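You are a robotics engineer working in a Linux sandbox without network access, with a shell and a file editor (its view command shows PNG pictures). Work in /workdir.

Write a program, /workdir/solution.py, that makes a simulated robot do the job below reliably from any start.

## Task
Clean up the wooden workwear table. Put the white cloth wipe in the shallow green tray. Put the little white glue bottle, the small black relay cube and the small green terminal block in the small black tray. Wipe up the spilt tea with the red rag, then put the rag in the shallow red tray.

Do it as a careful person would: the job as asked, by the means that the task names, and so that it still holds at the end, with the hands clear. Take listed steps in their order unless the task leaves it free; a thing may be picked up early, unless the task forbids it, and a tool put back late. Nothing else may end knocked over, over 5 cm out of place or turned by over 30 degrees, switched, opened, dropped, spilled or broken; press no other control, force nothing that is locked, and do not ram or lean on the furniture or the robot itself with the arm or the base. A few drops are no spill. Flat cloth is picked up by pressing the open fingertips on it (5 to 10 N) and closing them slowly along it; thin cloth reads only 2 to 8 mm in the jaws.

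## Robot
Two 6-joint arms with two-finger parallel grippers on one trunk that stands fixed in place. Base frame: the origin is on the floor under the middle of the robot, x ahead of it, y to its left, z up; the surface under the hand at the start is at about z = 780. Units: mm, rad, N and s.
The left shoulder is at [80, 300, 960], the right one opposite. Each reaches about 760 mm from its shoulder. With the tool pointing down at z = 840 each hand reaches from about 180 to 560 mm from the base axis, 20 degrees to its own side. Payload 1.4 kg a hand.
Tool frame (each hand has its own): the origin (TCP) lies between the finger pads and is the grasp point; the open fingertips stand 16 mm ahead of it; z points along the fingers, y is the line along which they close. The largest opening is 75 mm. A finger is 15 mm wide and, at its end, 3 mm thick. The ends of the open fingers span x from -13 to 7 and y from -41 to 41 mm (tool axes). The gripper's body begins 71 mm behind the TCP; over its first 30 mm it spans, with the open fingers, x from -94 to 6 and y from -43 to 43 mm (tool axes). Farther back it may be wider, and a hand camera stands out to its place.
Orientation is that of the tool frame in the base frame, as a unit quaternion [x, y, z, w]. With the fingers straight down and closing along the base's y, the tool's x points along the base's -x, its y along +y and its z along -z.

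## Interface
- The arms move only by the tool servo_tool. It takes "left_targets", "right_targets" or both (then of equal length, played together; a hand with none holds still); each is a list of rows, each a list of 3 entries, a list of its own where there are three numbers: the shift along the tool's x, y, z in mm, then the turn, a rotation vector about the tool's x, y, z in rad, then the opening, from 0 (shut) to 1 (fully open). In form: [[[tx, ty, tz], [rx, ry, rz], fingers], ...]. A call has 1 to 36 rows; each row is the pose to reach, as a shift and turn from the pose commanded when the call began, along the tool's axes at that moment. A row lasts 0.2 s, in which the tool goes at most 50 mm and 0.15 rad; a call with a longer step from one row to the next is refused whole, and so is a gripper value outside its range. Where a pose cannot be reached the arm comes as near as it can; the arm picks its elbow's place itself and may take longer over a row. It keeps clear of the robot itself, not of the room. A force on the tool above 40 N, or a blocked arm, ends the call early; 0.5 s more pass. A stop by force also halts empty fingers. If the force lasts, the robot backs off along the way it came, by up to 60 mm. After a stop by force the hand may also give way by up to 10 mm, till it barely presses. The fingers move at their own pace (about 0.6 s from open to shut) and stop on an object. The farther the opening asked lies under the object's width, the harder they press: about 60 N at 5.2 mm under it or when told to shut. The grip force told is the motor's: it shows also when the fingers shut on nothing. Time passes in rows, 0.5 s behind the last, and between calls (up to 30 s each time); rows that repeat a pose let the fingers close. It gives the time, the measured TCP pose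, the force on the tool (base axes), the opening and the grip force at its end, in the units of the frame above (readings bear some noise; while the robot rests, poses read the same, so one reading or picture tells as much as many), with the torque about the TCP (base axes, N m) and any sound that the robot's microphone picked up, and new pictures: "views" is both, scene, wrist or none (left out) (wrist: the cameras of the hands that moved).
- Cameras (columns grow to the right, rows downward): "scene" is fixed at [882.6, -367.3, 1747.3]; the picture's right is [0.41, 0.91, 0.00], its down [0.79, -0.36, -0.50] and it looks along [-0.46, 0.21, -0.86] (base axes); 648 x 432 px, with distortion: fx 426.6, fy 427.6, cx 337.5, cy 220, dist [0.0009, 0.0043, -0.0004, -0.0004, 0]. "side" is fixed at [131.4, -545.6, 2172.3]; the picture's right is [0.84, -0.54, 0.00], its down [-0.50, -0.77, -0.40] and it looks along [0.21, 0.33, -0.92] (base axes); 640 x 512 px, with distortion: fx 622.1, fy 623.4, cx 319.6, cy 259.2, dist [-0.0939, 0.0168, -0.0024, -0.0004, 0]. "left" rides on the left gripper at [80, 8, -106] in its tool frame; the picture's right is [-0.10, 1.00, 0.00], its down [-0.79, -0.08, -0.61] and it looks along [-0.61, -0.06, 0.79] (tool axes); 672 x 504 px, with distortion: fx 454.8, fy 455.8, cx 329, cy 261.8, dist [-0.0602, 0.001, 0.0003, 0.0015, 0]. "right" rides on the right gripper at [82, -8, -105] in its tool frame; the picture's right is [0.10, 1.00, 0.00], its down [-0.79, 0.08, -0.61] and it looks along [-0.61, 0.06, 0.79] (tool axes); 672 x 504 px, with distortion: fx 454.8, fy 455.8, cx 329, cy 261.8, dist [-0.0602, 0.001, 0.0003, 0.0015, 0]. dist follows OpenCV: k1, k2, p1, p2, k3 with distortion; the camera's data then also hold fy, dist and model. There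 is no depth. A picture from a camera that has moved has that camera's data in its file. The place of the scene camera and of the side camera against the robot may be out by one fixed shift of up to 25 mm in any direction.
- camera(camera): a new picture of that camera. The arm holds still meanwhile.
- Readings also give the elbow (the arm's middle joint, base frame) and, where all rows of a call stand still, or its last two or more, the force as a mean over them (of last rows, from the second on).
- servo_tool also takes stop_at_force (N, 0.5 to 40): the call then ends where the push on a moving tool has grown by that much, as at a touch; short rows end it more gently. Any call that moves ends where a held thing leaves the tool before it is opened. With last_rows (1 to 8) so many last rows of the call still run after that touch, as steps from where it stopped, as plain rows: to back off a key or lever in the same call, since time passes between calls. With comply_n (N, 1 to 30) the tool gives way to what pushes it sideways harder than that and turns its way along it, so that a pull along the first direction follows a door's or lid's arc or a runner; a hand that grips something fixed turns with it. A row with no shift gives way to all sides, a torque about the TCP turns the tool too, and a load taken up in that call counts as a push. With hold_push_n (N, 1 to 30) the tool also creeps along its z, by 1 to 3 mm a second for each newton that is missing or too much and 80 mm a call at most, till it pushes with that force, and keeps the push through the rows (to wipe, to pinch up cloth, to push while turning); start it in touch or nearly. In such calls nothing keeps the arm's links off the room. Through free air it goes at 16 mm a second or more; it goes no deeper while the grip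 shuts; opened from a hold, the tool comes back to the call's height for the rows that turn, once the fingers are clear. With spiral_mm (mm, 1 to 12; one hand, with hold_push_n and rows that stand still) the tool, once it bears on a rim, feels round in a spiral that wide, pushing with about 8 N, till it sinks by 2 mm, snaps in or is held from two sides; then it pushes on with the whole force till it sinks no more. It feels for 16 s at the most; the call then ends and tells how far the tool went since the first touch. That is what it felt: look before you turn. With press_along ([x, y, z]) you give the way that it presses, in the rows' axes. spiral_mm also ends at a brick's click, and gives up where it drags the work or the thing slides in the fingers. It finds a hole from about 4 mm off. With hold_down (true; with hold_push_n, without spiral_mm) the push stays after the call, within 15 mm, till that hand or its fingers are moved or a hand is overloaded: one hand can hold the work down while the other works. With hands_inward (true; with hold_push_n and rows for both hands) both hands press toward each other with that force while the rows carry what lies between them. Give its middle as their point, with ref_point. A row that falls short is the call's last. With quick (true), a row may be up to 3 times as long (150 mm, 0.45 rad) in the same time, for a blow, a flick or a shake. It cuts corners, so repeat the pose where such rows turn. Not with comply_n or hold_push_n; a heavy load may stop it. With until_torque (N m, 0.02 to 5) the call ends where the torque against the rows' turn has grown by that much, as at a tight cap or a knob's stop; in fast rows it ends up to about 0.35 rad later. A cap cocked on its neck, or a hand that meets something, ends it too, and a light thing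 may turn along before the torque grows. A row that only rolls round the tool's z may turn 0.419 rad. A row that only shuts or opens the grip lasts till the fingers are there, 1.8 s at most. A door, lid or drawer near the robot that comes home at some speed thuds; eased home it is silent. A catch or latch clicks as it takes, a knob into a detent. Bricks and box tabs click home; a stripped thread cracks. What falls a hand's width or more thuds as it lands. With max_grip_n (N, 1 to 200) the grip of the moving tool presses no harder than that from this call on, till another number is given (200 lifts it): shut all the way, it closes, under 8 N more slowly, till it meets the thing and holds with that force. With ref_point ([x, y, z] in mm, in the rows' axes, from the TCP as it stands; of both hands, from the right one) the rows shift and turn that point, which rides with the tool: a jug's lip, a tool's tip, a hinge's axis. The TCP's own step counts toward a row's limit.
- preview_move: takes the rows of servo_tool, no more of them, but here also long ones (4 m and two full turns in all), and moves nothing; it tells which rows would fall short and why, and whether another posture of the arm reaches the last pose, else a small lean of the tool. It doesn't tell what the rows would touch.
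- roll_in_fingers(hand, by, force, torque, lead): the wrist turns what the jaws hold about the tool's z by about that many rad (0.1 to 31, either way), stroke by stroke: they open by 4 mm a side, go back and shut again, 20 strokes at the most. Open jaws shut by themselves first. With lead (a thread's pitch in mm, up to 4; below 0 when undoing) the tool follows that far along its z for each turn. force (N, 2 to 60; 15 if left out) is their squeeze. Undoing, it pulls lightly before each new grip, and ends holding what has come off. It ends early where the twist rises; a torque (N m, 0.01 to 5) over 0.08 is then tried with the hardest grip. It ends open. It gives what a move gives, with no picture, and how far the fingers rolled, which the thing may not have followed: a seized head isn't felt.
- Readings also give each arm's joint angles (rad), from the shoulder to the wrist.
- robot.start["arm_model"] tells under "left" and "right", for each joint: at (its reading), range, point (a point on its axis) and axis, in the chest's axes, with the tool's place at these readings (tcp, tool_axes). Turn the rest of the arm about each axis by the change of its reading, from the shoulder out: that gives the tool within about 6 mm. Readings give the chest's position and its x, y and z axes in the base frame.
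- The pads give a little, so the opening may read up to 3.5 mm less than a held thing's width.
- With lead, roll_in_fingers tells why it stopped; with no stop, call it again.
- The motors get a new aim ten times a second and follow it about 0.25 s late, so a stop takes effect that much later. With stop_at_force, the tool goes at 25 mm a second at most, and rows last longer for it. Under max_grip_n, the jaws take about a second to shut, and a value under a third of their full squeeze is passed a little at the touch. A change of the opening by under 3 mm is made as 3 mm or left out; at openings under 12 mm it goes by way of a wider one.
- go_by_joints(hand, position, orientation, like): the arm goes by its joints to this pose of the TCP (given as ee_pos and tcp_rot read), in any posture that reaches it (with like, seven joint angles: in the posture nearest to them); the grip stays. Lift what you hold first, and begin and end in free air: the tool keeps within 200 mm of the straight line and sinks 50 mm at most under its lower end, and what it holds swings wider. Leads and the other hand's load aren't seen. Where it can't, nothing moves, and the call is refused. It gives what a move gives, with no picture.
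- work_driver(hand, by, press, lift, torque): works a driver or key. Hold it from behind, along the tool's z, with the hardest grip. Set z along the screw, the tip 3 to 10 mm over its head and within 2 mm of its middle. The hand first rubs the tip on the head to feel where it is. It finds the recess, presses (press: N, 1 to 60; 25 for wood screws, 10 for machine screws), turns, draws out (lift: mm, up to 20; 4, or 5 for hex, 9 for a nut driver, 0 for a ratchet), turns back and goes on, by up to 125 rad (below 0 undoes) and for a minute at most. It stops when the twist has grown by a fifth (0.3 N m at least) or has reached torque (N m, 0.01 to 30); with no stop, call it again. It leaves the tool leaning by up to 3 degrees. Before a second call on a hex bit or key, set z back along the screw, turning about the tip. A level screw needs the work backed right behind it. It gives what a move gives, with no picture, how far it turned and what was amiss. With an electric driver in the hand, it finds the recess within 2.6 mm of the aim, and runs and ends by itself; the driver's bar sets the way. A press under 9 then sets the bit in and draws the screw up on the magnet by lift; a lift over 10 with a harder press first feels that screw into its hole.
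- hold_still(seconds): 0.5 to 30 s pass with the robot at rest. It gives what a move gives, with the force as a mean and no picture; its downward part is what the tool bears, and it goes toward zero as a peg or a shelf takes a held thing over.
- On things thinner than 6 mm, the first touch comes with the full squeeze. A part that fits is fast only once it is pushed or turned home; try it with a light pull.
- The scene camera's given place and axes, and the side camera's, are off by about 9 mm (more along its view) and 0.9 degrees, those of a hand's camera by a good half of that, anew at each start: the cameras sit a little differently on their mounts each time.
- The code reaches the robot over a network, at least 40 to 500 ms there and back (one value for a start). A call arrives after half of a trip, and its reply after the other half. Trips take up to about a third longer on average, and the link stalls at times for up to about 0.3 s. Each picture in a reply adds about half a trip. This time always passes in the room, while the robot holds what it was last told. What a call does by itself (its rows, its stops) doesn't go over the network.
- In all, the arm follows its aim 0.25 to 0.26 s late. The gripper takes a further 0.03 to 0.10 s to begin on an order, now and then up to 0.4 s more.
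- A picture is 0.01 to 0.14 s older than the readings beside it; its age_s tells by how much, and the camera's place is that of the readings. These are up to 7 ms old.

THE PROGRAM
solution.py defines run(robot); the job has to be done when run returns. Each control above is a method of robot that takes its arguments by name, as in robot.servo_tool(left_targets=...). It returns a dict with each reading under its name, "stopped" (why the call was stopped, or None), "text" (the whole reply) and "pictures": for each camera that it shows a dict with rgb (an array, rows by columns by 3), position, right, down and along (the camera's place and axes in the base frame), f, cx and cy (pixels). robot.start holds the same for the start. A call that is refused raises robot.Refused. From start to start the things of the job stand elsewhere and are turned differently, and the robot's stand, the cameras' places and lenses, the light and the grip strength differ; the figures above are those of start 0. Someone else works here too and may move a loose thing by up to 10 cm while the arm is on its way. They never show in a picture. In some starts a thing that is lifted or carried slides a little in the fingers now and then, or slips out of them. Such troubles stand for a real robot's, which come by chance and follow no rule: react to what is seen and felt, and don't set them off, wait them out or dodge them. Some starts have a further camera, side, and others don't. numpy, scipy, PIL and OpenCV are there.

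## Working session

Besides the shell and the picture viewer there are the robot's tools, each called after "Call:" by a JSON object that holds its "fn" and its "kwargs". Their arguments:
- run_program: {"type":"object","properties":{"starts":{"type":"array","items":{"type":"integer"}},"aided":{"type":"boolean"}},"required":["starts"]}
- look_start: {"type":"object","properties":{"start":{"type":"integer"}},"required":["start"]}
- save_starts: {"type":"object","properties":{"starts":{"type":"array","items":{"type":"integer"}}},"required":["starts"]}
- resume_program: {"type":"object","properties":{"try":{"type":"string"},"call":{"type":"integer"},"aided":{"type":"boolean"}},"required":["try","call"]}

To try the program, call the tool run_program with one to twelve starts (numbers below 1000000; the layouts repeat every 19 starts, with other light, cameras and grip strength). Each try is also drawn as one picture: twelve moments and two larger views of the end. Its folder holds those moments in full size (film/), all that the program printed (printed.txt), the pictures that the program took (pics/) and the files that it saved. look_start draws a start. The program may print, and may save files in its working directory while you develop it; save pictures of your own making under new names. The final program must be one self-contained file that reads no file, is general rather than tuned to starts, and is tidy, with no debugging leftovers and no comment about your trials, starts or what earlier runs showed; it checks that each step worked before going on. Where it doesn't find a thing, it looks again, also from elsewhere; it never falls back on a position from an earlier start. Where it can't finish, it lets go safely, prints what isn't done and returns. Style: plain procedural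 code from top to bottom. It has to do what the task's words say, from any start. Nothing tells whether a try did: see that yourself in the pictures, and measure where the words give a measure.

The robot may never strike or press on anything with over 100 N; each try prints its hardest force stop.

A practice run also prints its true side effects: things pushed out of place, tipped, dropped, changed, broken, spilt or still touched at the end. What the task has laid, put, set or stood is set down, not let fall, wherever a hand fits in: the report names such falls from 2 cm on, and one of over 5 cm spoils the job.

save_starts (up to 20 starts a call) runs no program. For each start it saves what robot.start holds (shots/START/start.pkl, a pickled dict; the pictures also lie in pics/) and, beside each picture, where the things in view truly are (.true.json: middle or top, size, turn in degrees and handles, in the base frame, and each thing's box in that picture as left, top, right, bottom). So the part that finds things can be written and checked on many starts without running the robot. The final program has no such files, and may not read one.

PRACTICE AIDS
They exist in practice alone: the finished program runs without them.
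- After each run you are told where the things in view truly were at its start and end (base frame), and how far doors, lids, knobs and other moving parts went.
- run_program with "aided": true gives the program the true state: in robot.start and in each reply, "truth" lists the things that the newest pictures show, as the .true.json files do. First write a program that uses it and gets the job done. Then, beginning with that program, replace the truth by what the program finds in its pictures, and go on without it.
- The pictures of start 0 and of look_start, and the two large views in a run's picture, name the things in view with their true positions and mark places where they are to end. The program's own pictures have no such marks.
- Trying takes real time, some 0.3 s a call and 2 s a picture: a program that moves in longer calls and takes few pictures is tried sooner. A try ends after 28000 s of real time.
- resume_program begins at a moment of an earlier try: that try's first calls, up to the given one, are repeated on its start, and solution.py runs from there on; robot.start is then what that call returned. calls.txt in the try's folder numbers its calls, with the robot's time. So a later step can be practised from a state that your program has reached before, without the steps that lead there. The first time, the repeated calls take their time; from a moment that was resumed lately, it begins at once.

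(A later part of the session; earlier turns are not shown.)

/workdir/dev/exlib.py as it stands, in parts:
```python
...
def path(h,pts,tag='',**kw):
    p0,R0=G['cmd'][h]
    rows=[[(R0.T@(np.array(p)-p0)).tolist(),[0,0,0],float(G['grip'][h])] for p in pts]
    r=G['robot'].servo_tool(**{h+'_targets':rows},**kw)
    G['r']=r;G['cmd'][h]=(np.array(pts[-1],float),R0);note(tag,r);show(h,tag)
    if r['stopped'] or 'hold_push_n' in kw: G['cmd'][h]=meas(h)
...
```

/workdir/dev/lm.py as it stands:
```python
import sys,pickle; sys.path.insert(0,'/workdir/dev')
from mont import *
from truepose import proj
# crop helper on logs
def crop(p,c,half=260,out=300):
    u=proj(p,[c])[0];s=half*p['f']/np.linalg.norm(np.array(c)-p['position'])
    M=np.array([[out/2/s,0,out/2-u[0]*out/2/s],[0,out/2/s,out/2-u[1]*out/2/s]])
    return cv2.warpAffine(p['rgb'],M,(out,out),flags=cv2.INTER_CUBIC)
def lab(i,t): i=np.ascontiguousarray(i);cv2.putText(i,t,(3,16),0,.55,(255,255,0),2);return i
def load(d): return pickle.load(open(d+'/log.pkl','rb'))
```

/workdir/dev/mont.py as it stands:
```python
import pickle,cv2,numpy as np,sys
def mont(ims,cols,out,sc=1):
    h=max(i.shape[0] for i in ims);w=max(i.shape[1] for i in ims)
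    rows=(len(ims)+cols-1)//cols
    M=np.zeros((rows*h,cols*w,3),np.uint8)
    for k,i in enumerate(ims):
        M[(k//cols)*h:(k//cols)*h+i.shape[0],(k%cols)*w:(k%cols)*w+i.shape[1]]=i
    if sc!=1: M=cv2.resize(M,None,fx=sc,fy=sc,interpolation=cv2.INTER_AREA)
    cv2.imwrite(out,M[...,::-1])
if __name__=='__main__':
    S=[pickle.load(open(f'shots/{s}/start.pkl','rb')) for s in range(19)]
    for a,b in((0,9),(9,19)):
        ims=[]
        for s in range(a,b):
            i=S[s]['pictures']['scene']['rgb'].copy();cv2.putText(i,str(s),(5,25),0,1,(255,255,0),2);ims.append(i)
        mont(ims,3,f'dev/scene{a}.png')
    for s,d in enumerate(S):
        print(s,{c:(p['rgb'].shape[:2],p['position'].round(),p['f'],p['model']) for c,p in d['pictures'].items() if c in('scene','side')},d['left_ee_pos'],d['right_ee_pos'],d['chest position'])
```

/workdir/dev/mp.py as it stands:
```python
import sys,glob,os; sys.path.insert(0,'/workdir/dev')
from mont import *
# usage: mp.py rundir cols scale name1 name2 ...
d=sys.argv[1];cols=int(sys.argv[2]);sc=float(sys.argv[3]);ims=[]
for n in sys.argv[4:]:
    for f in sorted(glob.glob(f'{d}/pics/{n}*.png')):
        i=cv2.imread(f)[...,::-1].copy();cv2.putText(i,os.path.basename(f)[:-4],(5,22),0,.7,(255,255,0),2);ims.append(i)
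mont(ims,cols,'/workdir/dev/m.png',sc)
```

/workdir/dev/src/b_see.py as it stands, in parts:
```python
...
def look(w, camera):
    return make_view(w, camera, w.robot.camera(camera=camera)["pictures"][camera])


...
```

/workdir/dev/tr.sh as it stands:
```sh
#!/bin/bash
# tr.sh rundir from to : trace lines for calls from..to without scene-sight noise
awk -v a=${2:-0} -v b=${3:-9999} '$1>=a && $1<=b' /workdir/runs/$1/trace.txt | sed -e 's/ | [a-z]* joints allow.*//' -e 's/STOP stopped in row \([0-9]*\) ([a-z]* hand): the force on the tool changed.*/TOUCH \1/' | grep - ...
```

```bash
cd /workdir; dev/tr.sh 006_start0 178 230 | grep -v "view scene.*tray"; python3 dev/mp.py runs/006_start0 4 0.6 20[4-9]_ 213 23 24 25
```

```text
178 268.6 . r n13 d[ 232.6 -139.2 -182.7] o75 => [ 256.8 -440.1 1007. ] R[-36. 1.9 -1.8] F[0.9 0.4 0.2] g74.9/0.0 
178 268.6 do_tea 
178 268.6 locate left tea 
178 268.6 look_at left [572.3 41.1 780. ] 290 
178 268.6 travel left [495.7 79.8 918.1] R[-26.8 15. -0. ] 
179 272.9 . l n18 d[ 6.1 -431.9 83.7] o75 => [497.2 81. 922.4] R[-26.5 15.4 -0.2] F[-8. 3.7 -2.5] g74.9/0.0 
180 272.9 sight_flat <view left> tea -> <seen <tea [571.1 23.1 780. ] yaw 128 [77. 65.6 5. ]> score 1.00>
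180 272.9 note <tea [571.1 23.1 780. ] yaw 128 [77. 65.6 5. ]> 
180 272.9 -> <tea [571.1 23.1 780. ] yaw 128 [77. 65.6 5. ]>
180 272.9 survey (black tray, green tray, red tray, rag) 
181 272.9 sight_flat <view scene> rag -> <seen <rag [513.2 254.1 780. ] yaw 97 [247.6 154.5 5. ]> score 0.64>
181 272.9 note <rag [513.2 254.1 780. ] yaw 97 [247.6 154.5 5. ]> 
181 272.9 locate left rag 
181 272.9 look_at left [513.2 254.1 780. ] 400 
181 272.9 travel left [ 356. 270. 1001.2] R[-5.8 15. 0. ] 
182 276.2 . l n9 d[ 182.2 106. -132.1] o75 => [358.2 267.8 999.3] R[-6.3 14.5 0.3] F[ 5.5 -1.2 3. ] g74.9/0.1 
183 276.2 sight_flat <view left> rag -> <seen <rag [471.5 223.9 780. ] yaw 92 [248.3 241. 5. ]> score 0.48>
183 276.2 look_at left [471.5 223.9 780. ] 400 
183 276.2 travel left [ 335.7 249. 1014.1] R[-10.5 10. 0. ] 
184 277.6 . l n2 d[ 16. -21. -19.5] o75 => [ 333.5 252.8 1009.9] R[-9.8 9.6 0. ] F[ 0.5 0.4 -2.8] g74.9/0.1 
185 277.6 sight_flat <view left> rag -> <seen <rag [457.7 216.6 780. ] yaw 180 [262. 242. 5.]> score 0.51>
185 277.6 note <rag [457.7 216.6 780. ] yaw 180 [262. 242. 5.]> 
185 277.6 -> <rag [457.7 216.6 780. ] yaw 180 [262. 242. 5.]>
185 277.6 take_cloth left <rag [457.7 216.6 780. ] yaw 180 [262. 242. 5.]> 
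185 277.6 plan_pinch left <rag [457.7 216.6 780. ] yaw 180 [262. 242. 5.]> -> ([457.7 216.6 797. ], R[-15. -0. 0.])
185 277.6 travel left [457.7 216.6 887. ] R[-15. -0. 0.] 
186 280.1 . l n7 d[-106.4 -14.6 142.5] o60 => [458.4 213.3 894.6] R[-14.9 1.2 0. ] F[-7.5 1.6 -1.6] g60.1/0.0 
186 280.1 settle left [457.7 216.6 887. ] R[-15. -0. 0.] 8 
187 281.0 . l n1 d[1.7 3. 7.6] o60 => [457.2 216. 887.4] R[-15.1 -0.1 -0.1] F[-10.5 1.2 -1.8] g60.1/0.1 
187 281.0 settle left [457.7 216.6 815. ] R[-15. -0. 0.] 6 step=12 stop_at_force=14
188 284.6 . l n7 d[-0.5 0.9 72.4] o60 => [459.3 215.9 816.6] R[-15.4 0.1 -0.1] F[-1.8 0.7 1. ] g60.1/0.0 stop_at_force=14
189 284.6 touch_down left [457.7 216.6 797. ] R[-15. -0. 0.] 5 
190 287.0 . l n6 d[ 1.8 0.3 22.6] o60 => [457.6 216.4 798. ] R[-15.4 -0.2 -0.1] F[-1.1 0.2 -0.2] g60.1/0.1 stop_at_force=5 TOUCH 6
190 287.0 -> 1.0
191 288.5 . l n4 d[0 0 0] o60 => [458.5 216.2 796.7] R[-15.4 0. -0.1] F[ 2.5 -0.9 6. ] g60.1/0.1 hold_push_n=7
192 299.6 . l n13 d[0 0 0] o0 => [459.4 215.5 794.8] R[-15.4 0.2 -0.1] F[-1.6 0.5 9.8] g2.5/9.8 max_grip_n=200 hold_push_n=7
193 300.6 . l n2 d[0 0 0] o0 => [459.4 215.5 794.8] R[-15.4 0.2 -0.1] F[-1.3 -0.3 9.9] g2.5/10.0 
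193 300.6 rise left 850.0 step=10
194 302.7 . l n7 d[ -0.2 -0.1 -55.2] o0 => [452.7 217. 816.8] R[-15.4 -1.9 -0.3] F[-4.2 -0.2 -1.9] g2.5/9.1 
195 304.4 . l n5 d[ -5.7 0.2 -33.4] o0 => [461.5 214.5 852.2] R[-15.4 0.8 0.1] F[ 6.5 -1.8 -1.3] g2.5/8.7 
195 304.4 rise left 1005.0 step=20
196 306.7 . l n8 d[ -2.1 0.3 -152.8] o0 => [ 461.9 214.2 1006.6] R[-15.5 9.9 0.8] F[10.4 -2.2 4.4] g2.5/9.2 
196 306.7 mop arr(1027, 2) 
196 306.7 travel left (528.0, 57.8, 965.0) R[-28.4 42. 0. ] 
197 308.8 . l n7 d[ -96.9 -133.8 57.3] o0 => [528.6 62.1 964.2] R[-28.5 41.5 0.7] F[ 7. -2. 1.6] g2.5/9.1 
197 308.8 settle left [528. 57.8 820.1] R[-28.4 42. 0. ] 8 step=16
198 311.5 . l n10 d[ 94.3 -5.3 108.8] o0 => [534.2 54.1 836. ] R[-28.6 43.8 0.3] F[ 0.3 -0.6 1.8] g2.5/9.4 
199 312.6 . l n2 d[16.2 0.2 6.5] o0 => [526.8 56.6 817.8] R[-28.6 42.2 -0.1] F[-2.1 1.4 1.1] g2.5/8.9 
199 312.6 touch_down left [528. 57.8 795.1] R[-28.4 42. 0. ] 4 
200 314.5 . l n7 d[16.9 1.6 19.3] o0 => [531.3 56.2 808.6] R[-28.4 43.2 -0.1] F[-1.1 -0.2 -1.9] g2.5/9.0 stop_at_force=4 TOUCH 7
201 315.9 . l n5 d[13.9 -0.2 9.5] o0 => [532. 55.1 809.3] R[-28.5 43.4 -0.1] F[ 0. -0.4 -0.1] g2.5/8.9 stop_at_force=4 TOUCH 4
202 317.4 . l n5 d[15.2 0.5 9.2] o0 => [531. 56.1 809.7] R[-28.4 42.3 -0. ] F[-2.7 1.4 -0.3] g2.5/9.4 stop_at_force=4 TOUCH 4
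202 317.4 -> 14.6
203 319.7 . l n8 d[-17.7 18.1 16.1] o0 => [571.9 66.7 805.6] R[-29. 43.7 2.1] F[-6.5 4.9 4. ] g2.5/9.0 hold_push_n=3
204 321.9 . l n8 d[-28. -5.2 26.5] o0 => [603.1 38.3 804.5] R[-28.3 42.6 -0.2] F[-10.5 4.4 5.4] g2.5/9.1 hold_push_n=3
205 324.4 . l n9 d[-11.6 -39.8 10.8] o0 => [615.3 1.3 805.1] R[-28.3 44.9 0.9] F[ 8.4 -1.5 5.5] g2.5/9.4 hold_push_n=3
205 324.4 rise left 850.0 step=15
206 325.7 . l n3 d[-31.7 0.5 -31.8] o0 => [593.8 1. 808.7] R[-28.7 38.9 -0.6] F[ 3.1 0.7 -2.3] g2.5/9.5 
207 327.1 . l n4 d[-40.5 10.4 -20.5] o0 => [606.7 -3.4 841.5] R[-28.4 42.6 -0.2] F[-3.7 2.9 -1.6] g2.5/9.0 
207 327.1 rise left 965.0 step=20
208 329.3 . l n7 d[-83.7 -0.4 -90.9] o0 => [606. -3.5 967.8] R[-28.1 47.2 -0.3] F[ 7.6 -3.7 -0.6] g2.5/9.6 
208 329.3 travel left (457.7, 216.6, 1005.0) R[ 0. -0. 0.] 
209 332.0 . l n10 d[ 131.9 123.7 -197.8] o0 => [ 456.8 215.2 1005.8] R[-0.2 9.4 -1.9] F[ 9.2 -2. 2.9] g2.5/9.0 
210 332.0 look_at right [571.1 23.1 780. ] 330 
210 332.0 travel right [464.4 -44.4 937.9] R[32.3 20. -0. ] 
211 336.5 . r n18 d[ 66.8 444.3 52.1] o75 => [462.4 -46.4 939.8] R[31.7 21.4 -2.3] F[-6.3 -4.8 -1.9] g74.9/0.1 
212 336.5 park right 
212 336.5 travel right [ 256.6 -437.7 1005. ] R[-35. -0. 0.] 
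213 341.1 . r n18 d[ 330.7 -232.3 -190.6] o75 => [ 261.2 -438.5 1002.1] R[-35.5 1.4 -2.2] F[ 0.9 0.4 -0.7] g74.9/0.1 
213 341.1 lay_cloth left red tray 
213 341.1 survey (red tray) (scene, side) 
214 341.1 travel left (360.9, 32.0, 1005.0) R[ 1.9 -0. 0. ] 
215 343.8 . l n8 d[ 94.4 -184.2 -8.5] o0 => [ 364. 33. 1006.1] R[ 2.3 5.4 -4.9] F[ 1.7 -1.1 0.7] g2.5/8.9 
216 343.8 survey (red tray) (scene, side) 
218 347.6 . l n12 d[ 16. 10.8 134.8] o0 => [361.1 31.3 880. ] R[ 2.3 0.6 -1. ] F[ 3.3 -1.8 1.3] g2.5/8.6 
218 347.6 settle left [360.9 32. 820. ] R[ 1.9 -0. 0. ] 6 step=10 stop_at_force=10
219 350.6 . l n8 d[ 0.8 1.8 60. ] o0 => [363.1 29.3 822.4] R[ 2.1 -0.1 -0.5] F[-0.2 -0.1 1.8] g2.5/9.2 stop_at_force=10
220 352.3 . l n4 d[0 0 0] o32 => [362. 29.9 820.4] R[ 2.1 -0.1 -0.5] F[-1.3 1.3 1.3] g32.4/0.0 
220 352.3 rise left 930.0 step=15
221 355.0 . l n10 d[ 0.2 -0.9 -109.6] o32 => [360.8 30.1 918.9] R[ 2. -1.3 0.6] F[-0.1 1.6 -3.2] g32.4/0.1 
222 355.9 . l n1 d[ -0.9 -0.1 -11.1] o32 => [362.7 30. 932.5] R[ 2.1 0.1 -0.3] F[-1.1 1. -1.2] g32.4/0.0 
222 355.9 look_at left [360.9 32. 790. ] 340 
222 355.9 travel left [296.4 89.4 983.8] R[-41.7 5. -0. ] 
223 358.4 . l n9 d[ 64. 61.4 -51.8] o75 => [297.9 89.8 985.3] R[-41.2 5.1 0.4] F[ 5.1 -4.2 2.5] g74.9/0.0 
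225 358.4 park left 
225 358.4 travel left [ 256.6 437.7 1005. ] R[35. -0. 0.] 
226 362.6 . l n15 d[257.3 235. -40.9] o75 => [ 259. 440.5 1003.4] R[34. 0. -0.4] F[4. 2.1 2. ] g74.9/0.1 
```

View /workdir/dev/m.png

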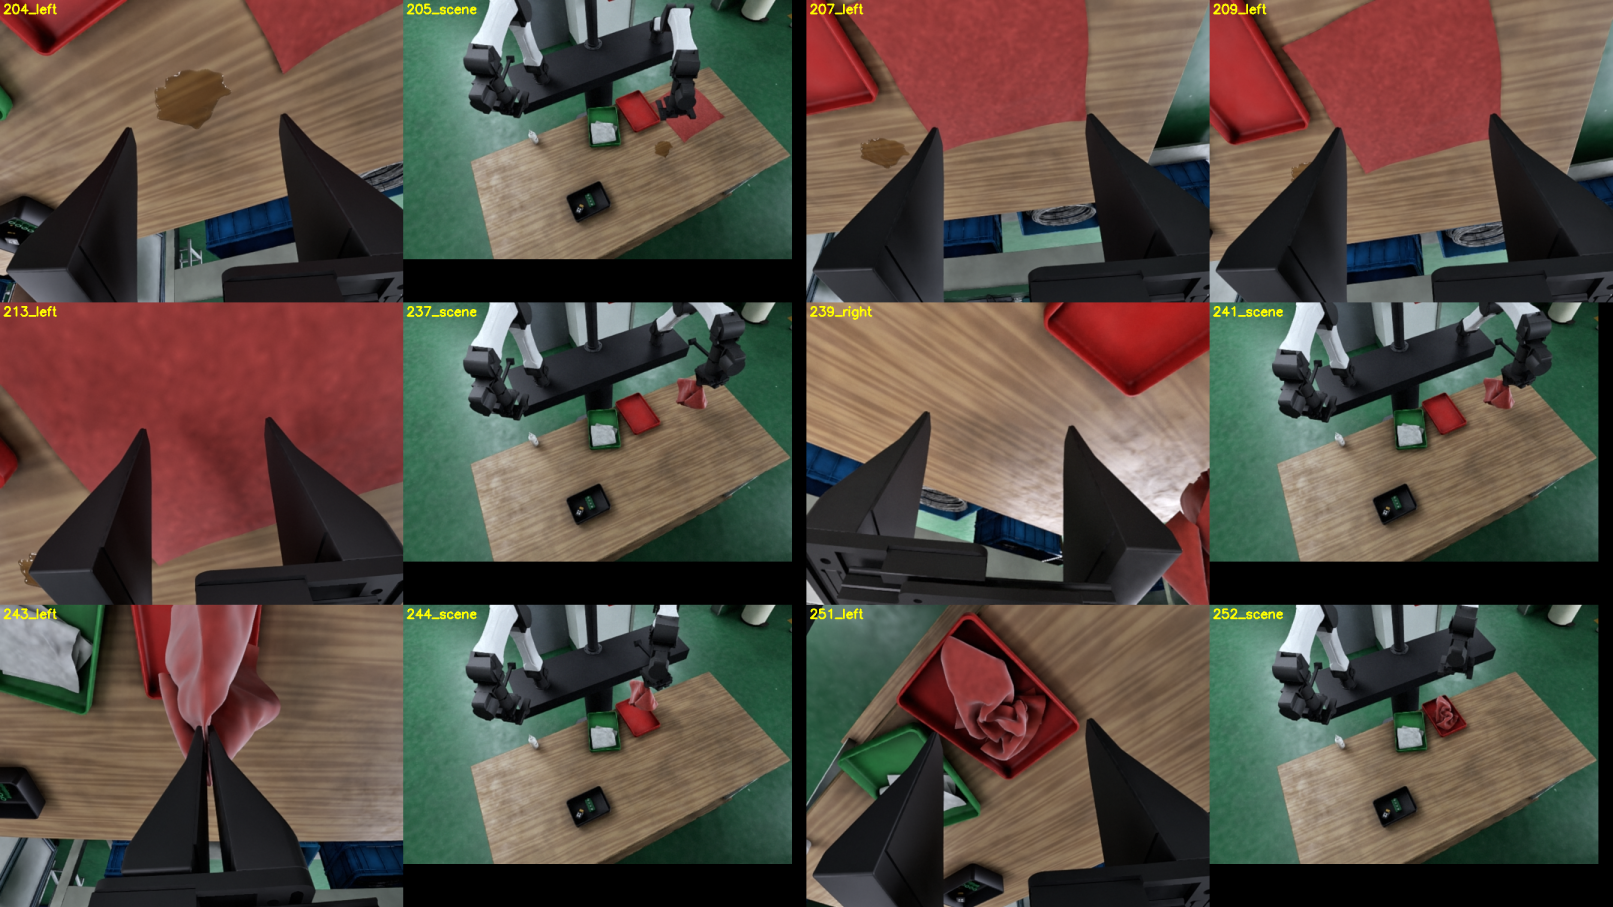

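```bash
cd /workdir/dev; python3 - <<'E'
import pickle,json
s,L=pickle.load(open('/workdir/runs/006_start0/log.pkl','rb'))
print(L[2][2]['taken'],L[2][2]['text'][:600],L[2][2]['pictures'])
print(open('/workdir/runs/006_start0/pics/004_right.json').read()[:600])
E
sed -n 1,14p ../runs/006_start0/calls.txt; cat mont.py
```

```text
 taken {'right': {'position': array([ 178. , -368. , 1073.9]), 'right': array([ 0.394 ,  0.9184, -0.0371]), 'down': array([ 0.7271, -0.2867,  0.6239]), 'along': array([ 0.5623, -0.2728, -0.7807]), 'f': 454.8, 'cx': 329.0, 'cy': 261.8, 'fy': 455.8, 'dist': array([-0.0602,  0.001 ,  0.0003,  0.0015,  0.    ]), 'model': 'radial', 'age_s': 0.031}}
{"position": [178.0, -368.0, 1073.9], "right": [0.394, 0.9184, -0.0371], "down": [0.7271, -0.2867, 0.6239], "along": [0.5623, -0.2728, -0.7807], "f": 454.8, "cx": 329.0, "cy": 261.8, "fy": 455.8, "dist": [-0.0602, 0.001, 0.0003, 0.0015, 0], "model": "radial", "age_s": 0.031}
1 4.1 s servo_tool
2 5.9 s servo_tool
3 6.1 s camera
4 8.3 s servo_tool
5 8.5 s camera
6 12.7 s servo_tool
7 16.5 s servo_tool
8 16.6 s camera
9 18.7 s servo_tool
10 20.2 s servo_tool
11 30.6 s servo_tool
12 31.7 s servo_tool
13 33.8 s servo_tool
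14 35.2 s servo_tool
import pickle,cv2,numpy as np,sys
def mont(ims,cols,out,sc=1):
    h=max(i.shape[0] for i in ims);w=max(i.shape[1] for i in ims)
    rows=(len(ims)+cols-1)//cols
    M=np.zeros((rows*h,cols*w,3),np.uint8)
    for k,i in enumerate(ims):
        M[(k//cols)*h:(k//cols)*h+i.shape[0],(k%cols)*w:(k%cols)*w+i.shape[1]]=i
    if sc!=1: M=cv2.resize(M,None,fx=sc,fy=sc,interpolation=cv2.INTER_AREA)
    cv2.imwrite(out,M[...,::-1])
if __name__=='__main__':
    S=[pickle.load(open(f'shots/{s}/start.pkl','rb')) for s in range(19)]
    for a,b in((0,9),(9,19)):
        ims=[]
        for s in range(a,b):
            i=S[s]['pictures']['scene']['rgb'].copy();cv2.putText(i,str(s),(5,25),0,1,(255,255,0),2);ims.append(i)
        mont(ims,3,f'dev/scene{a}.png')
    for s,d in enumerate(S):
        print(s,{c:(p['rgb'].shape[:2],p['position'].round(),p['f'],p['model']) for c,p in d['pictures'].items() if c in('scene','side')},d['left_ee_pos'],d['right_ee_pos'],d['chest position'])
```

```bash
cd /workdir/dev; cat > rl.py <<'E'
import sys,glob,os,pickle,time; os.environ['OMP_NUM_THREADS']='1'; sys.path.insert(0,'/workdir/dev')
import numpy as np,cv2
from mont import mont
from lm import lab
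def rd(f): return cv2.imread(f)[...,::-1].copy()
class Lazy(dict):
    def __missing__(s,k):
        if k=='rgb': return rd(s['file'])
        raise KeyError(k)
def load(run):
    d='/workdir/runs/'+run;s,L=pickle.load(open(d+'/log.pkl','rb'))
    F=[f for f in sorted(glob.glob(d+'/pics/*.png'),key=lambda f:int(os.path.basename(f).split('_')[0])) if not os.path.basename(f).startswith('000_')]
    for c in s['pictures']: s['pictures'][c]=Lazy(s['pictures'][c],file=f'{d}/pics/000_{c}.png')
    for n,k,r in L:
        for c in r['pictures']:
            f=F.pop(0);assert f.endswith(c+'.png'),(f,c);r['pictures'][c]=Lazy(r['pictures'][c],file=f)
    return s,L
class Stop(BaseException): pass
class Replay:
    class Refused(Exception): pass
    def __init__(s,run,until=None): s.start,s.L=load(run);s.i=0;s.until=until
    def __getattr__(s,name):
        def call(**k):
            if s.i==s.until or s.i>=len(s.L): raise Stop
            n,kk,r=s.L[s.i];assert n==name and kk.get('camera')==k.get('camera'),(s.i,n,name);s.i+=1;return r
        return call
def prog(run=None):
    g={}
    src=open(f'/workdir/runs/{run}/solution.py').read().split('# ==== development')[0] if run else ''.join(open('/workdir/dev/src/'+f).read() for f in ('a_head.py','b_see.py','c_move.py','d_job.py'))
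    exec(compile(src,'prog','exec'),g);return g
def states(run):
    """Replays a run with its own program; gives for each camera call (call number, camera, picture, copy of w, truth, stack of function names)."""
    cache=f'/workdir/runs/{run}/states.pkl'
    if os.path.exists(cache): return pickle.load(open(cache,'rb'))
    import copy,inspect
    from types import SimpleNamespace
    g=prog(run);R=Replay(run);out=[];look=g['look'];g['print']=lambda *a:None
    def spy(w,camera):
        c=SimpleNamespace(**copy.deepcopy({k:v for k,v in vars(w).items() if k not in('robot','reply','table')}),reply=w.reply,table=w.table)
        v=look(w,camera);r=R.L[R.i-1][2]
        out.append((R.i,camera,r['pictures'][camera],c,{t['name']:t for t in r.get('truth') or [] if 'centre' in t},[f.function for f in inspect.stack(0)[1:6]]));return v
    g['look']=spy
    try: g['run'](R)
    except Stop: pass
    pickle.dump(out,open(cache,'wb'));return out
def sel(runs,fn,cam=None,top=False):
    for run in runs:
        for st in states(run):
            if (st[5][0]==fn if top else fn in st[5]) and cam in(None,st[1]): yield (run,)+st
def runs_of(*n): return [os.path.basename(d) for k in n for d in sorted(glob.glob(f'/workdir/runs/{k:03d}_start*'),key=lambda d:int(d.split('start')[1]))]
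if __name__=='__main__':
    s,L=load(sys.argv[1]);ims=[]
    for a in sys.argv[4:]:
        lo,hi=(map(int,a.split('-')) if '-' in a else (int(a),int(a)))
        for i in range(lo,hi+1):
            for c,p in (L[i-1][2] if i else s)['pictures'].items(): ims.append(lab(p['rgb'],f'{i} {c}'))
    mont(ims,int(sys.argv[2]),'/workdir/dev/m.png',float(sys.argv[3]))
E
cat > st.py <<'E'
import rl,sys,multiprocessing as mp
def f(r): return len(rl.states(r))
print(mp.Pool(2).map(f,rl.runs_of(*map(int,sys.argv[1:]))))
E
time python3 st.py 6; python3 - <<'E'
from rl import *
ims=[]
for run in runs_of(6):
    for r,i,c,p,w,T,stk in sel([run],'set_part','right',True): ims.append(lab(p['rgb'],f'{r} {i}'))
    for r,i,c,p,w,T,stk in sel([run],'in_black_tray','right'): ims.append(lab(p['rgb'],f'{r} {i}'))
mont(ims,4,'m.png',.6)
E
```

```text
[73, 64, 72, 67]
real	0m56.671s
user	1m45.682s
sys	0m2.400s
```

View /workdir/dev/m.png

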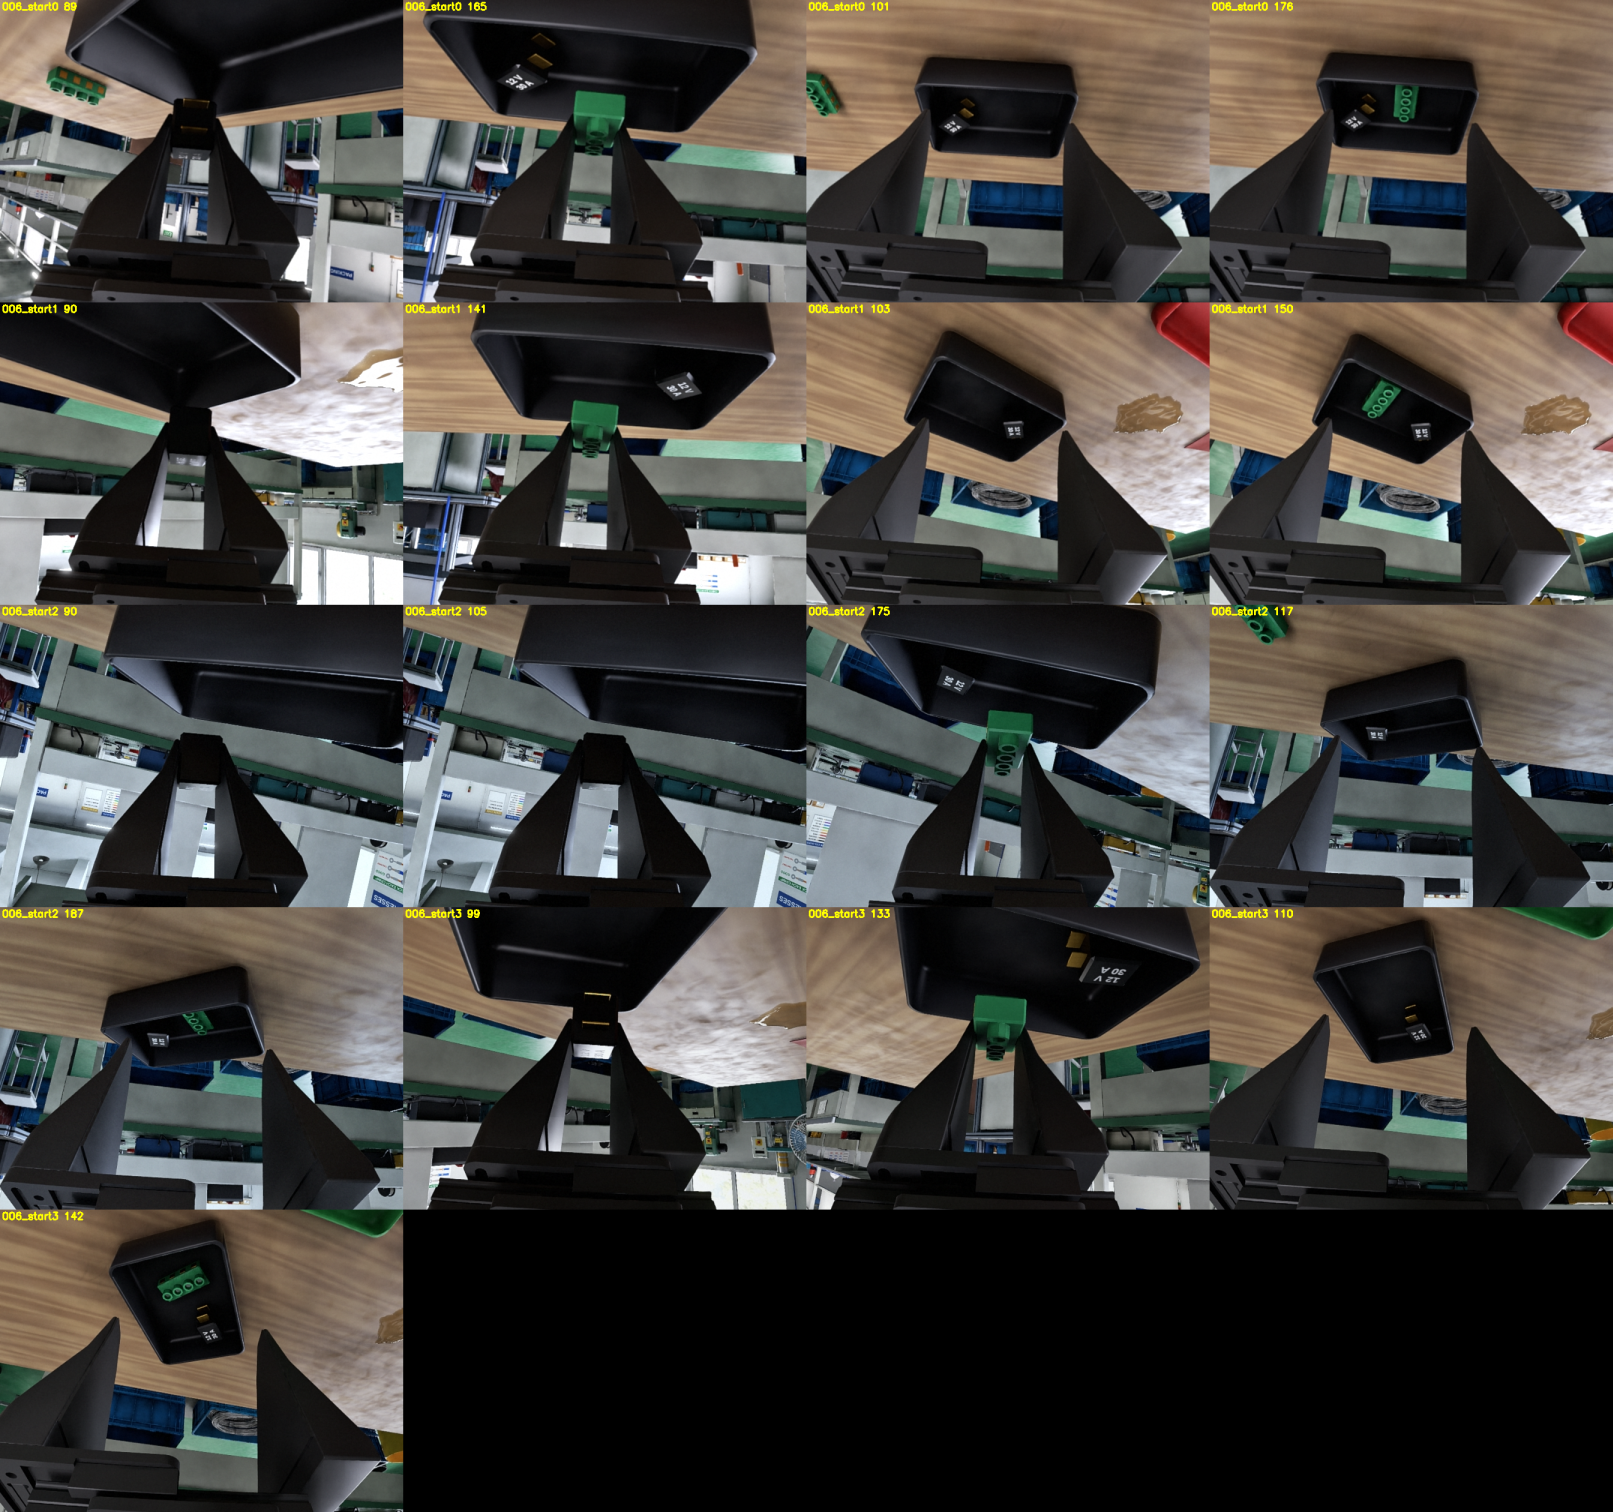

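```bash
cd /workdir; for s in 0 1 2 3; do echo == $s; grep -h "max_grip_n=200" -A1 runs/006_start$s/trace.txt | sed -e 's/ | .*//' | cut -c1-150; grep -h "note  <black tray\|783. \] yaw" runs/006_start$s/trace.txt | cut -c1-120; done; python3 - <<'E'
import sys; sys.path.insert(0,'/workdir/dev')
from rl import *
for run in runs_of(6):
    s,L=load(run);T={t['name']:t for t in L[-2][2]['truth'] if 'centre' in t}
    print(run,[(n[:5],T[n]['centre'],T[n]['yaw'],T[n]['size']) for n in('black parts tray','relay','four-way terminal block') if n in T])
E
```

```text
== 0
 11   30.6     . r n13 d[0 0 0] o0 => [ 420.4 -335.8  800.3] R[88.6 -3.8 -3.8] F[-1.1  0.5  9.4] g2.9/59.7 max_grip_n=200 hold_push_n=7
 12   31.7     . r n2 d[0 0 0] o0 => [ 420.4 -335.8  800.3] R[88.6 -3.8 -3.8] F[-1.5  0.   8.7] g2.9/59.9 
--
192  299.6     . l n13 d[0 0 0] o0 => [459.4 215.5 794.8] R[-15.4   0.2  -0.1] F[-1.6  0.5  9.8] g2.5/9.8 max_grip_n=200 hold_push_n=7
193  300.6     . l n2 d[0 0 0] o0 => [459.4 215.5 794.8] R[-15.4   0.2  -0.1] F[-1.3 -0.3  9.9] g2.5/10.0 
 85  148.8     note  <black tray [ 639.3 -332.1  780. ] yaw 90 (0, 0)> 
 97  165.3     note  <relay [ 656.7 -371.8  783. ] yaw -228 (0, 0)> 
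162  246.4     note  <black tray [ 640.4 -332.1  780. ] yaw 91 (0, 0)> 
172  259.7     note  <terminal block [ 638.7 -319.6  783. ] yaw -3 (0, 0)> 
== 1
 13   29.0     . r n13 d[0 0 0] o0 => [ 407.  -281.1  795.7] R[89.1  0.3 -0.8] F[-2.9  0.5 10.4] g3.4/53.7 max_grip_n=200 hold_push_n=7
 14   30.0     . r n2 d[0 0 0] o0 => [ 407.  -281.1  795.7] R[89.1  0.3 -0.8] F[-2.9 -0.4 10. ] g3.4/54.4 
--
166  265.1     . l n13 d[0 0 0] o0 => [446.9 291.9 796.2] R[-6.8 -1.  -0.1] F[-1.3 -0.5 10. ] g2.7/9.6 max_grip_n=200 hold_push_n=7
167  266.1     . l n2 d[0 0 0] o0 => [446.9 291.9 796.2] R[-6.8 -1.  -0.1] F[-1.5 -0.4 10.2] g2.7/8.8 
 87  147.4     note  <black tray [622.  -86.1 780. ] yaw 84 (0, 0)> 
 99  162.6     note  <relay [638.4 -48.8 783. ] yaw 36 (0, 0)> 
138  217.7     note  <black tray [621.9 -86.5 780. ] yaw 84 (0, 0)> 
147  229.4     note  <terminal block [ 623.3 -103.8  783. ] yaw -189 (0, 0)> 
== 2
 12   30.7     . r n13 d[0 0 0] o0 => [ 404.9 -281.3  796.3] R[90.6 -0.1 -1.7] F[-0.8  0.1 10.3] g5.6/10.5 max_grip_n=200 hold_push_n=7
 13   31.7     . r n2 d[0 0 0] o0 => [ 404.9 -281.3  796.3] R[90.6 -0.1 -1.7] F[-0.7  1.1 10.5] g5.6/10.2 
--
200  292.6     . l n13 d[0 0 0] o0 => [446.7 286.3 796. ] R[-4.7  2.2  1.6] F[ 1.   0.2 10.3] g2.0/50.0 max_grip_n=200 hold_push_n=7
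201  293.6     . l n2 d[0 0 0] o0 => [446.7 286.3 796. ] R[-4.7  2.2  1.6] F[0.8 0.3 9.3] g2.0/50.3 
 87  147.9     note  <black tray [ 710.8 -209.8  780. ] yaw 127 (0, 0)> 
102  163.0     note  <black tray [ 711. -212.  780.] yaw 126 (0, 0)> 
113  175.4     note  <relay [ 736.2 -239.9  783. ] yaw -169 (0, 0)> 
172  246.4     note  <black tray [ 712.6 -209.4  780. ] yaw 126 (0, 0)> 
183  260.8     note  <terminal block [ 708.8 -204.8  783. ] yaw 28 (0, 0)> 
== 3
 14   32.2     . r n13 d[0 0 0] o0 => [ 408.4 -283.5  796. ] R[ 91.  -11.3  -0.1] F[-0.1  0.9 10.8] g3.1/55.1 max_grip_n=200 hold_push_n=7
 15   33.3     . r n2 d[0 0 0] o0 => [ 408.4 -283.5  796. ] R[ 91.  -11.3  -0.1] F[-0.2  1.1  9.3] g3.1/54.5 
--
158  251.3     . l n13 d[0 0 0] o0 => [469.4 286.3 795.2] R[-9.3  2.2  0.2] F[ 3.6 -0.4 10.9] g3.4/6.9 max_grip_n=200 hold_push_n=7
159  252.4     . l n2 d[0 0 0] o0 => [469.3 286.3 795.2] R[-9.3  2.2  0.2] F[1.6 0.8 9.8] g3.4/6.8 
 96  154.2     note  <black tray [ 611.9 -177.5  780. ] yaw 34 (0, 0)> 
106  167.6     note  <relay [ 636.2 -146.   783. ] yaw -137 (0, 0)> 
130  198.8     note  <black tray [ 609.5 -180.2  780. ] yaw 34 (0, 0)> 
139  212.2     note  <terminal block [ 595.8 -190.   783. ] yaw -228 (0, 0)> 
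006_start0 [('black', [641.0, -332.0, 800.0], 90.0, [140.0, 100.0, 40.0]), ('relay', [656.0, -376.0, 797.0], 133.0, [28.0, 22.0, 26.0]), ('four-', [636.0, -325.0, 793.0], 178.0, [48.0, 22.0, 18.0])]
006_start1 [('black', [627.0, -90.0, 800.0], 83.0, [140.0, 100.0, 40.0]), ('relay', [637.0, -51.0, 797.0], 35.0, [28.0, 22.0, 26.0]), ('four-', [625.0, -105.0, 793.0], -6.0, [48.0, 22.0, 18.0])]
006_start2 [('black', [714.0, -211.0, 800.0], -55.0, [140.0, 100.0, 40.0]), ('relay', [739.0, -237.0, 797.0], 10.0, [28.0, 22.0, 26.0]), ('four-', [706.0, -204.0, 793.0], 35.0, [48.0, 22.0, 18.0])]
006_start3 [('black', [611.0, -179.0, 800.0], 33.0, [140.0, 100.0, 40.0]), ('relay', [636.0, -144.0, 797.0], -137.0, [28.0, 22.0, 26.0]), ('four-', [594.0, -188.0, 793.0], -43.0, [48.0, 22.0, 18.0])]
```

```bash
cd /workdir
grep -h "gap [0-9]\.[0-9] " runs/003_start*/printed.txt | grep -i "clos\|shut\|pinch" | cut -c1-190 | head -20; grep -n "close\|hold_push" runs/003_start1/solution.py | tail
```

```text
pinch          t=21.9 pos [ 402.3 -247.9  795.8] err [ 0.3 -3.5 -0.3] [-1.  -0.1  0.2] F [1.0, -0.5, 10.1] gap 2.7 53.7 stop None
pinch          t=50.9 pos [448.  293.7 796.3] err [ 0.8 -1.7 -0.7] [-0.2 -0.2 -0.2] F [-2.5, -0.7, 8.3] gap 3.0 47.4 stop None
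pinch          t=20.6 pos [ 403.5 -250.6  796.2] err [ 1.1 -1.6 -0.5] [-0.8 -0.3 -0.2] F [-1.3, 0.2, 10.6] gap 6.8 16.0 stop None
pinch          t=56.0 pos [452.8 295.6 795.2] err [ 1.7  4.3 -2.4] [ 1.3 -0.6  0. ] F [-4.0, 0.2, 11.1] gap 2.0 50.1 stop None
pinch          t=16.1 pos [ 403.9 -275.4  795.3] err [ 1.7  0.5 -1.3] [ 0.3 -0.2  0. ] F [-3.0, -0.7, 21.5] gap 5.1 6.7 stop None
pinch          t=45.4 pos [449.6 292.5 795.1] err [ 1.5  0.6 -0.8] [-0.  -0.3 -0. ] F [0.8, 0.1, 10.0] gap 2.9 55.1 stop None
pinch          t=25.5 pos [ 379.8 -282.5  795.4] err [14.  -1.  -0.9] [-0.8 -2.9  0.2] F [0.0, 0.1, 10.2] gap 4.9 12.2 stop None
pinch          t=61.5 pos [502.7 294.4 796.7] err [ 5.2  0.9 -0.7] [ 0.2 -1.5 -0. ] F [-1.5, 1.0, 9.3] gap 2.6 55.6 stop None
32:    if r['stopped'] or 'hold_push_n' in kw:
56:    if r['stopped'] or 'hold_push_n' in kw: G['cmd'][h]=meas(h)
61:    move(h,n=4,hold_push_n=push,tag='push')
62:    move(h,grip=0,n=10,hold=3,hold_push_n=push,views='wrist',tag='pinch')
99:        move(h,n=4,hold_push_n=6,views='wrist',tag='push')
101:        path(h,[p+rad*min(1,k/8,(36-k)/6)*np.array([np.cos(k*.45),np.sin(k*.45),0]) for k in range(1,37)],hold_push_n=6,views='both',tag='wipe');tell('shop rag')
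```

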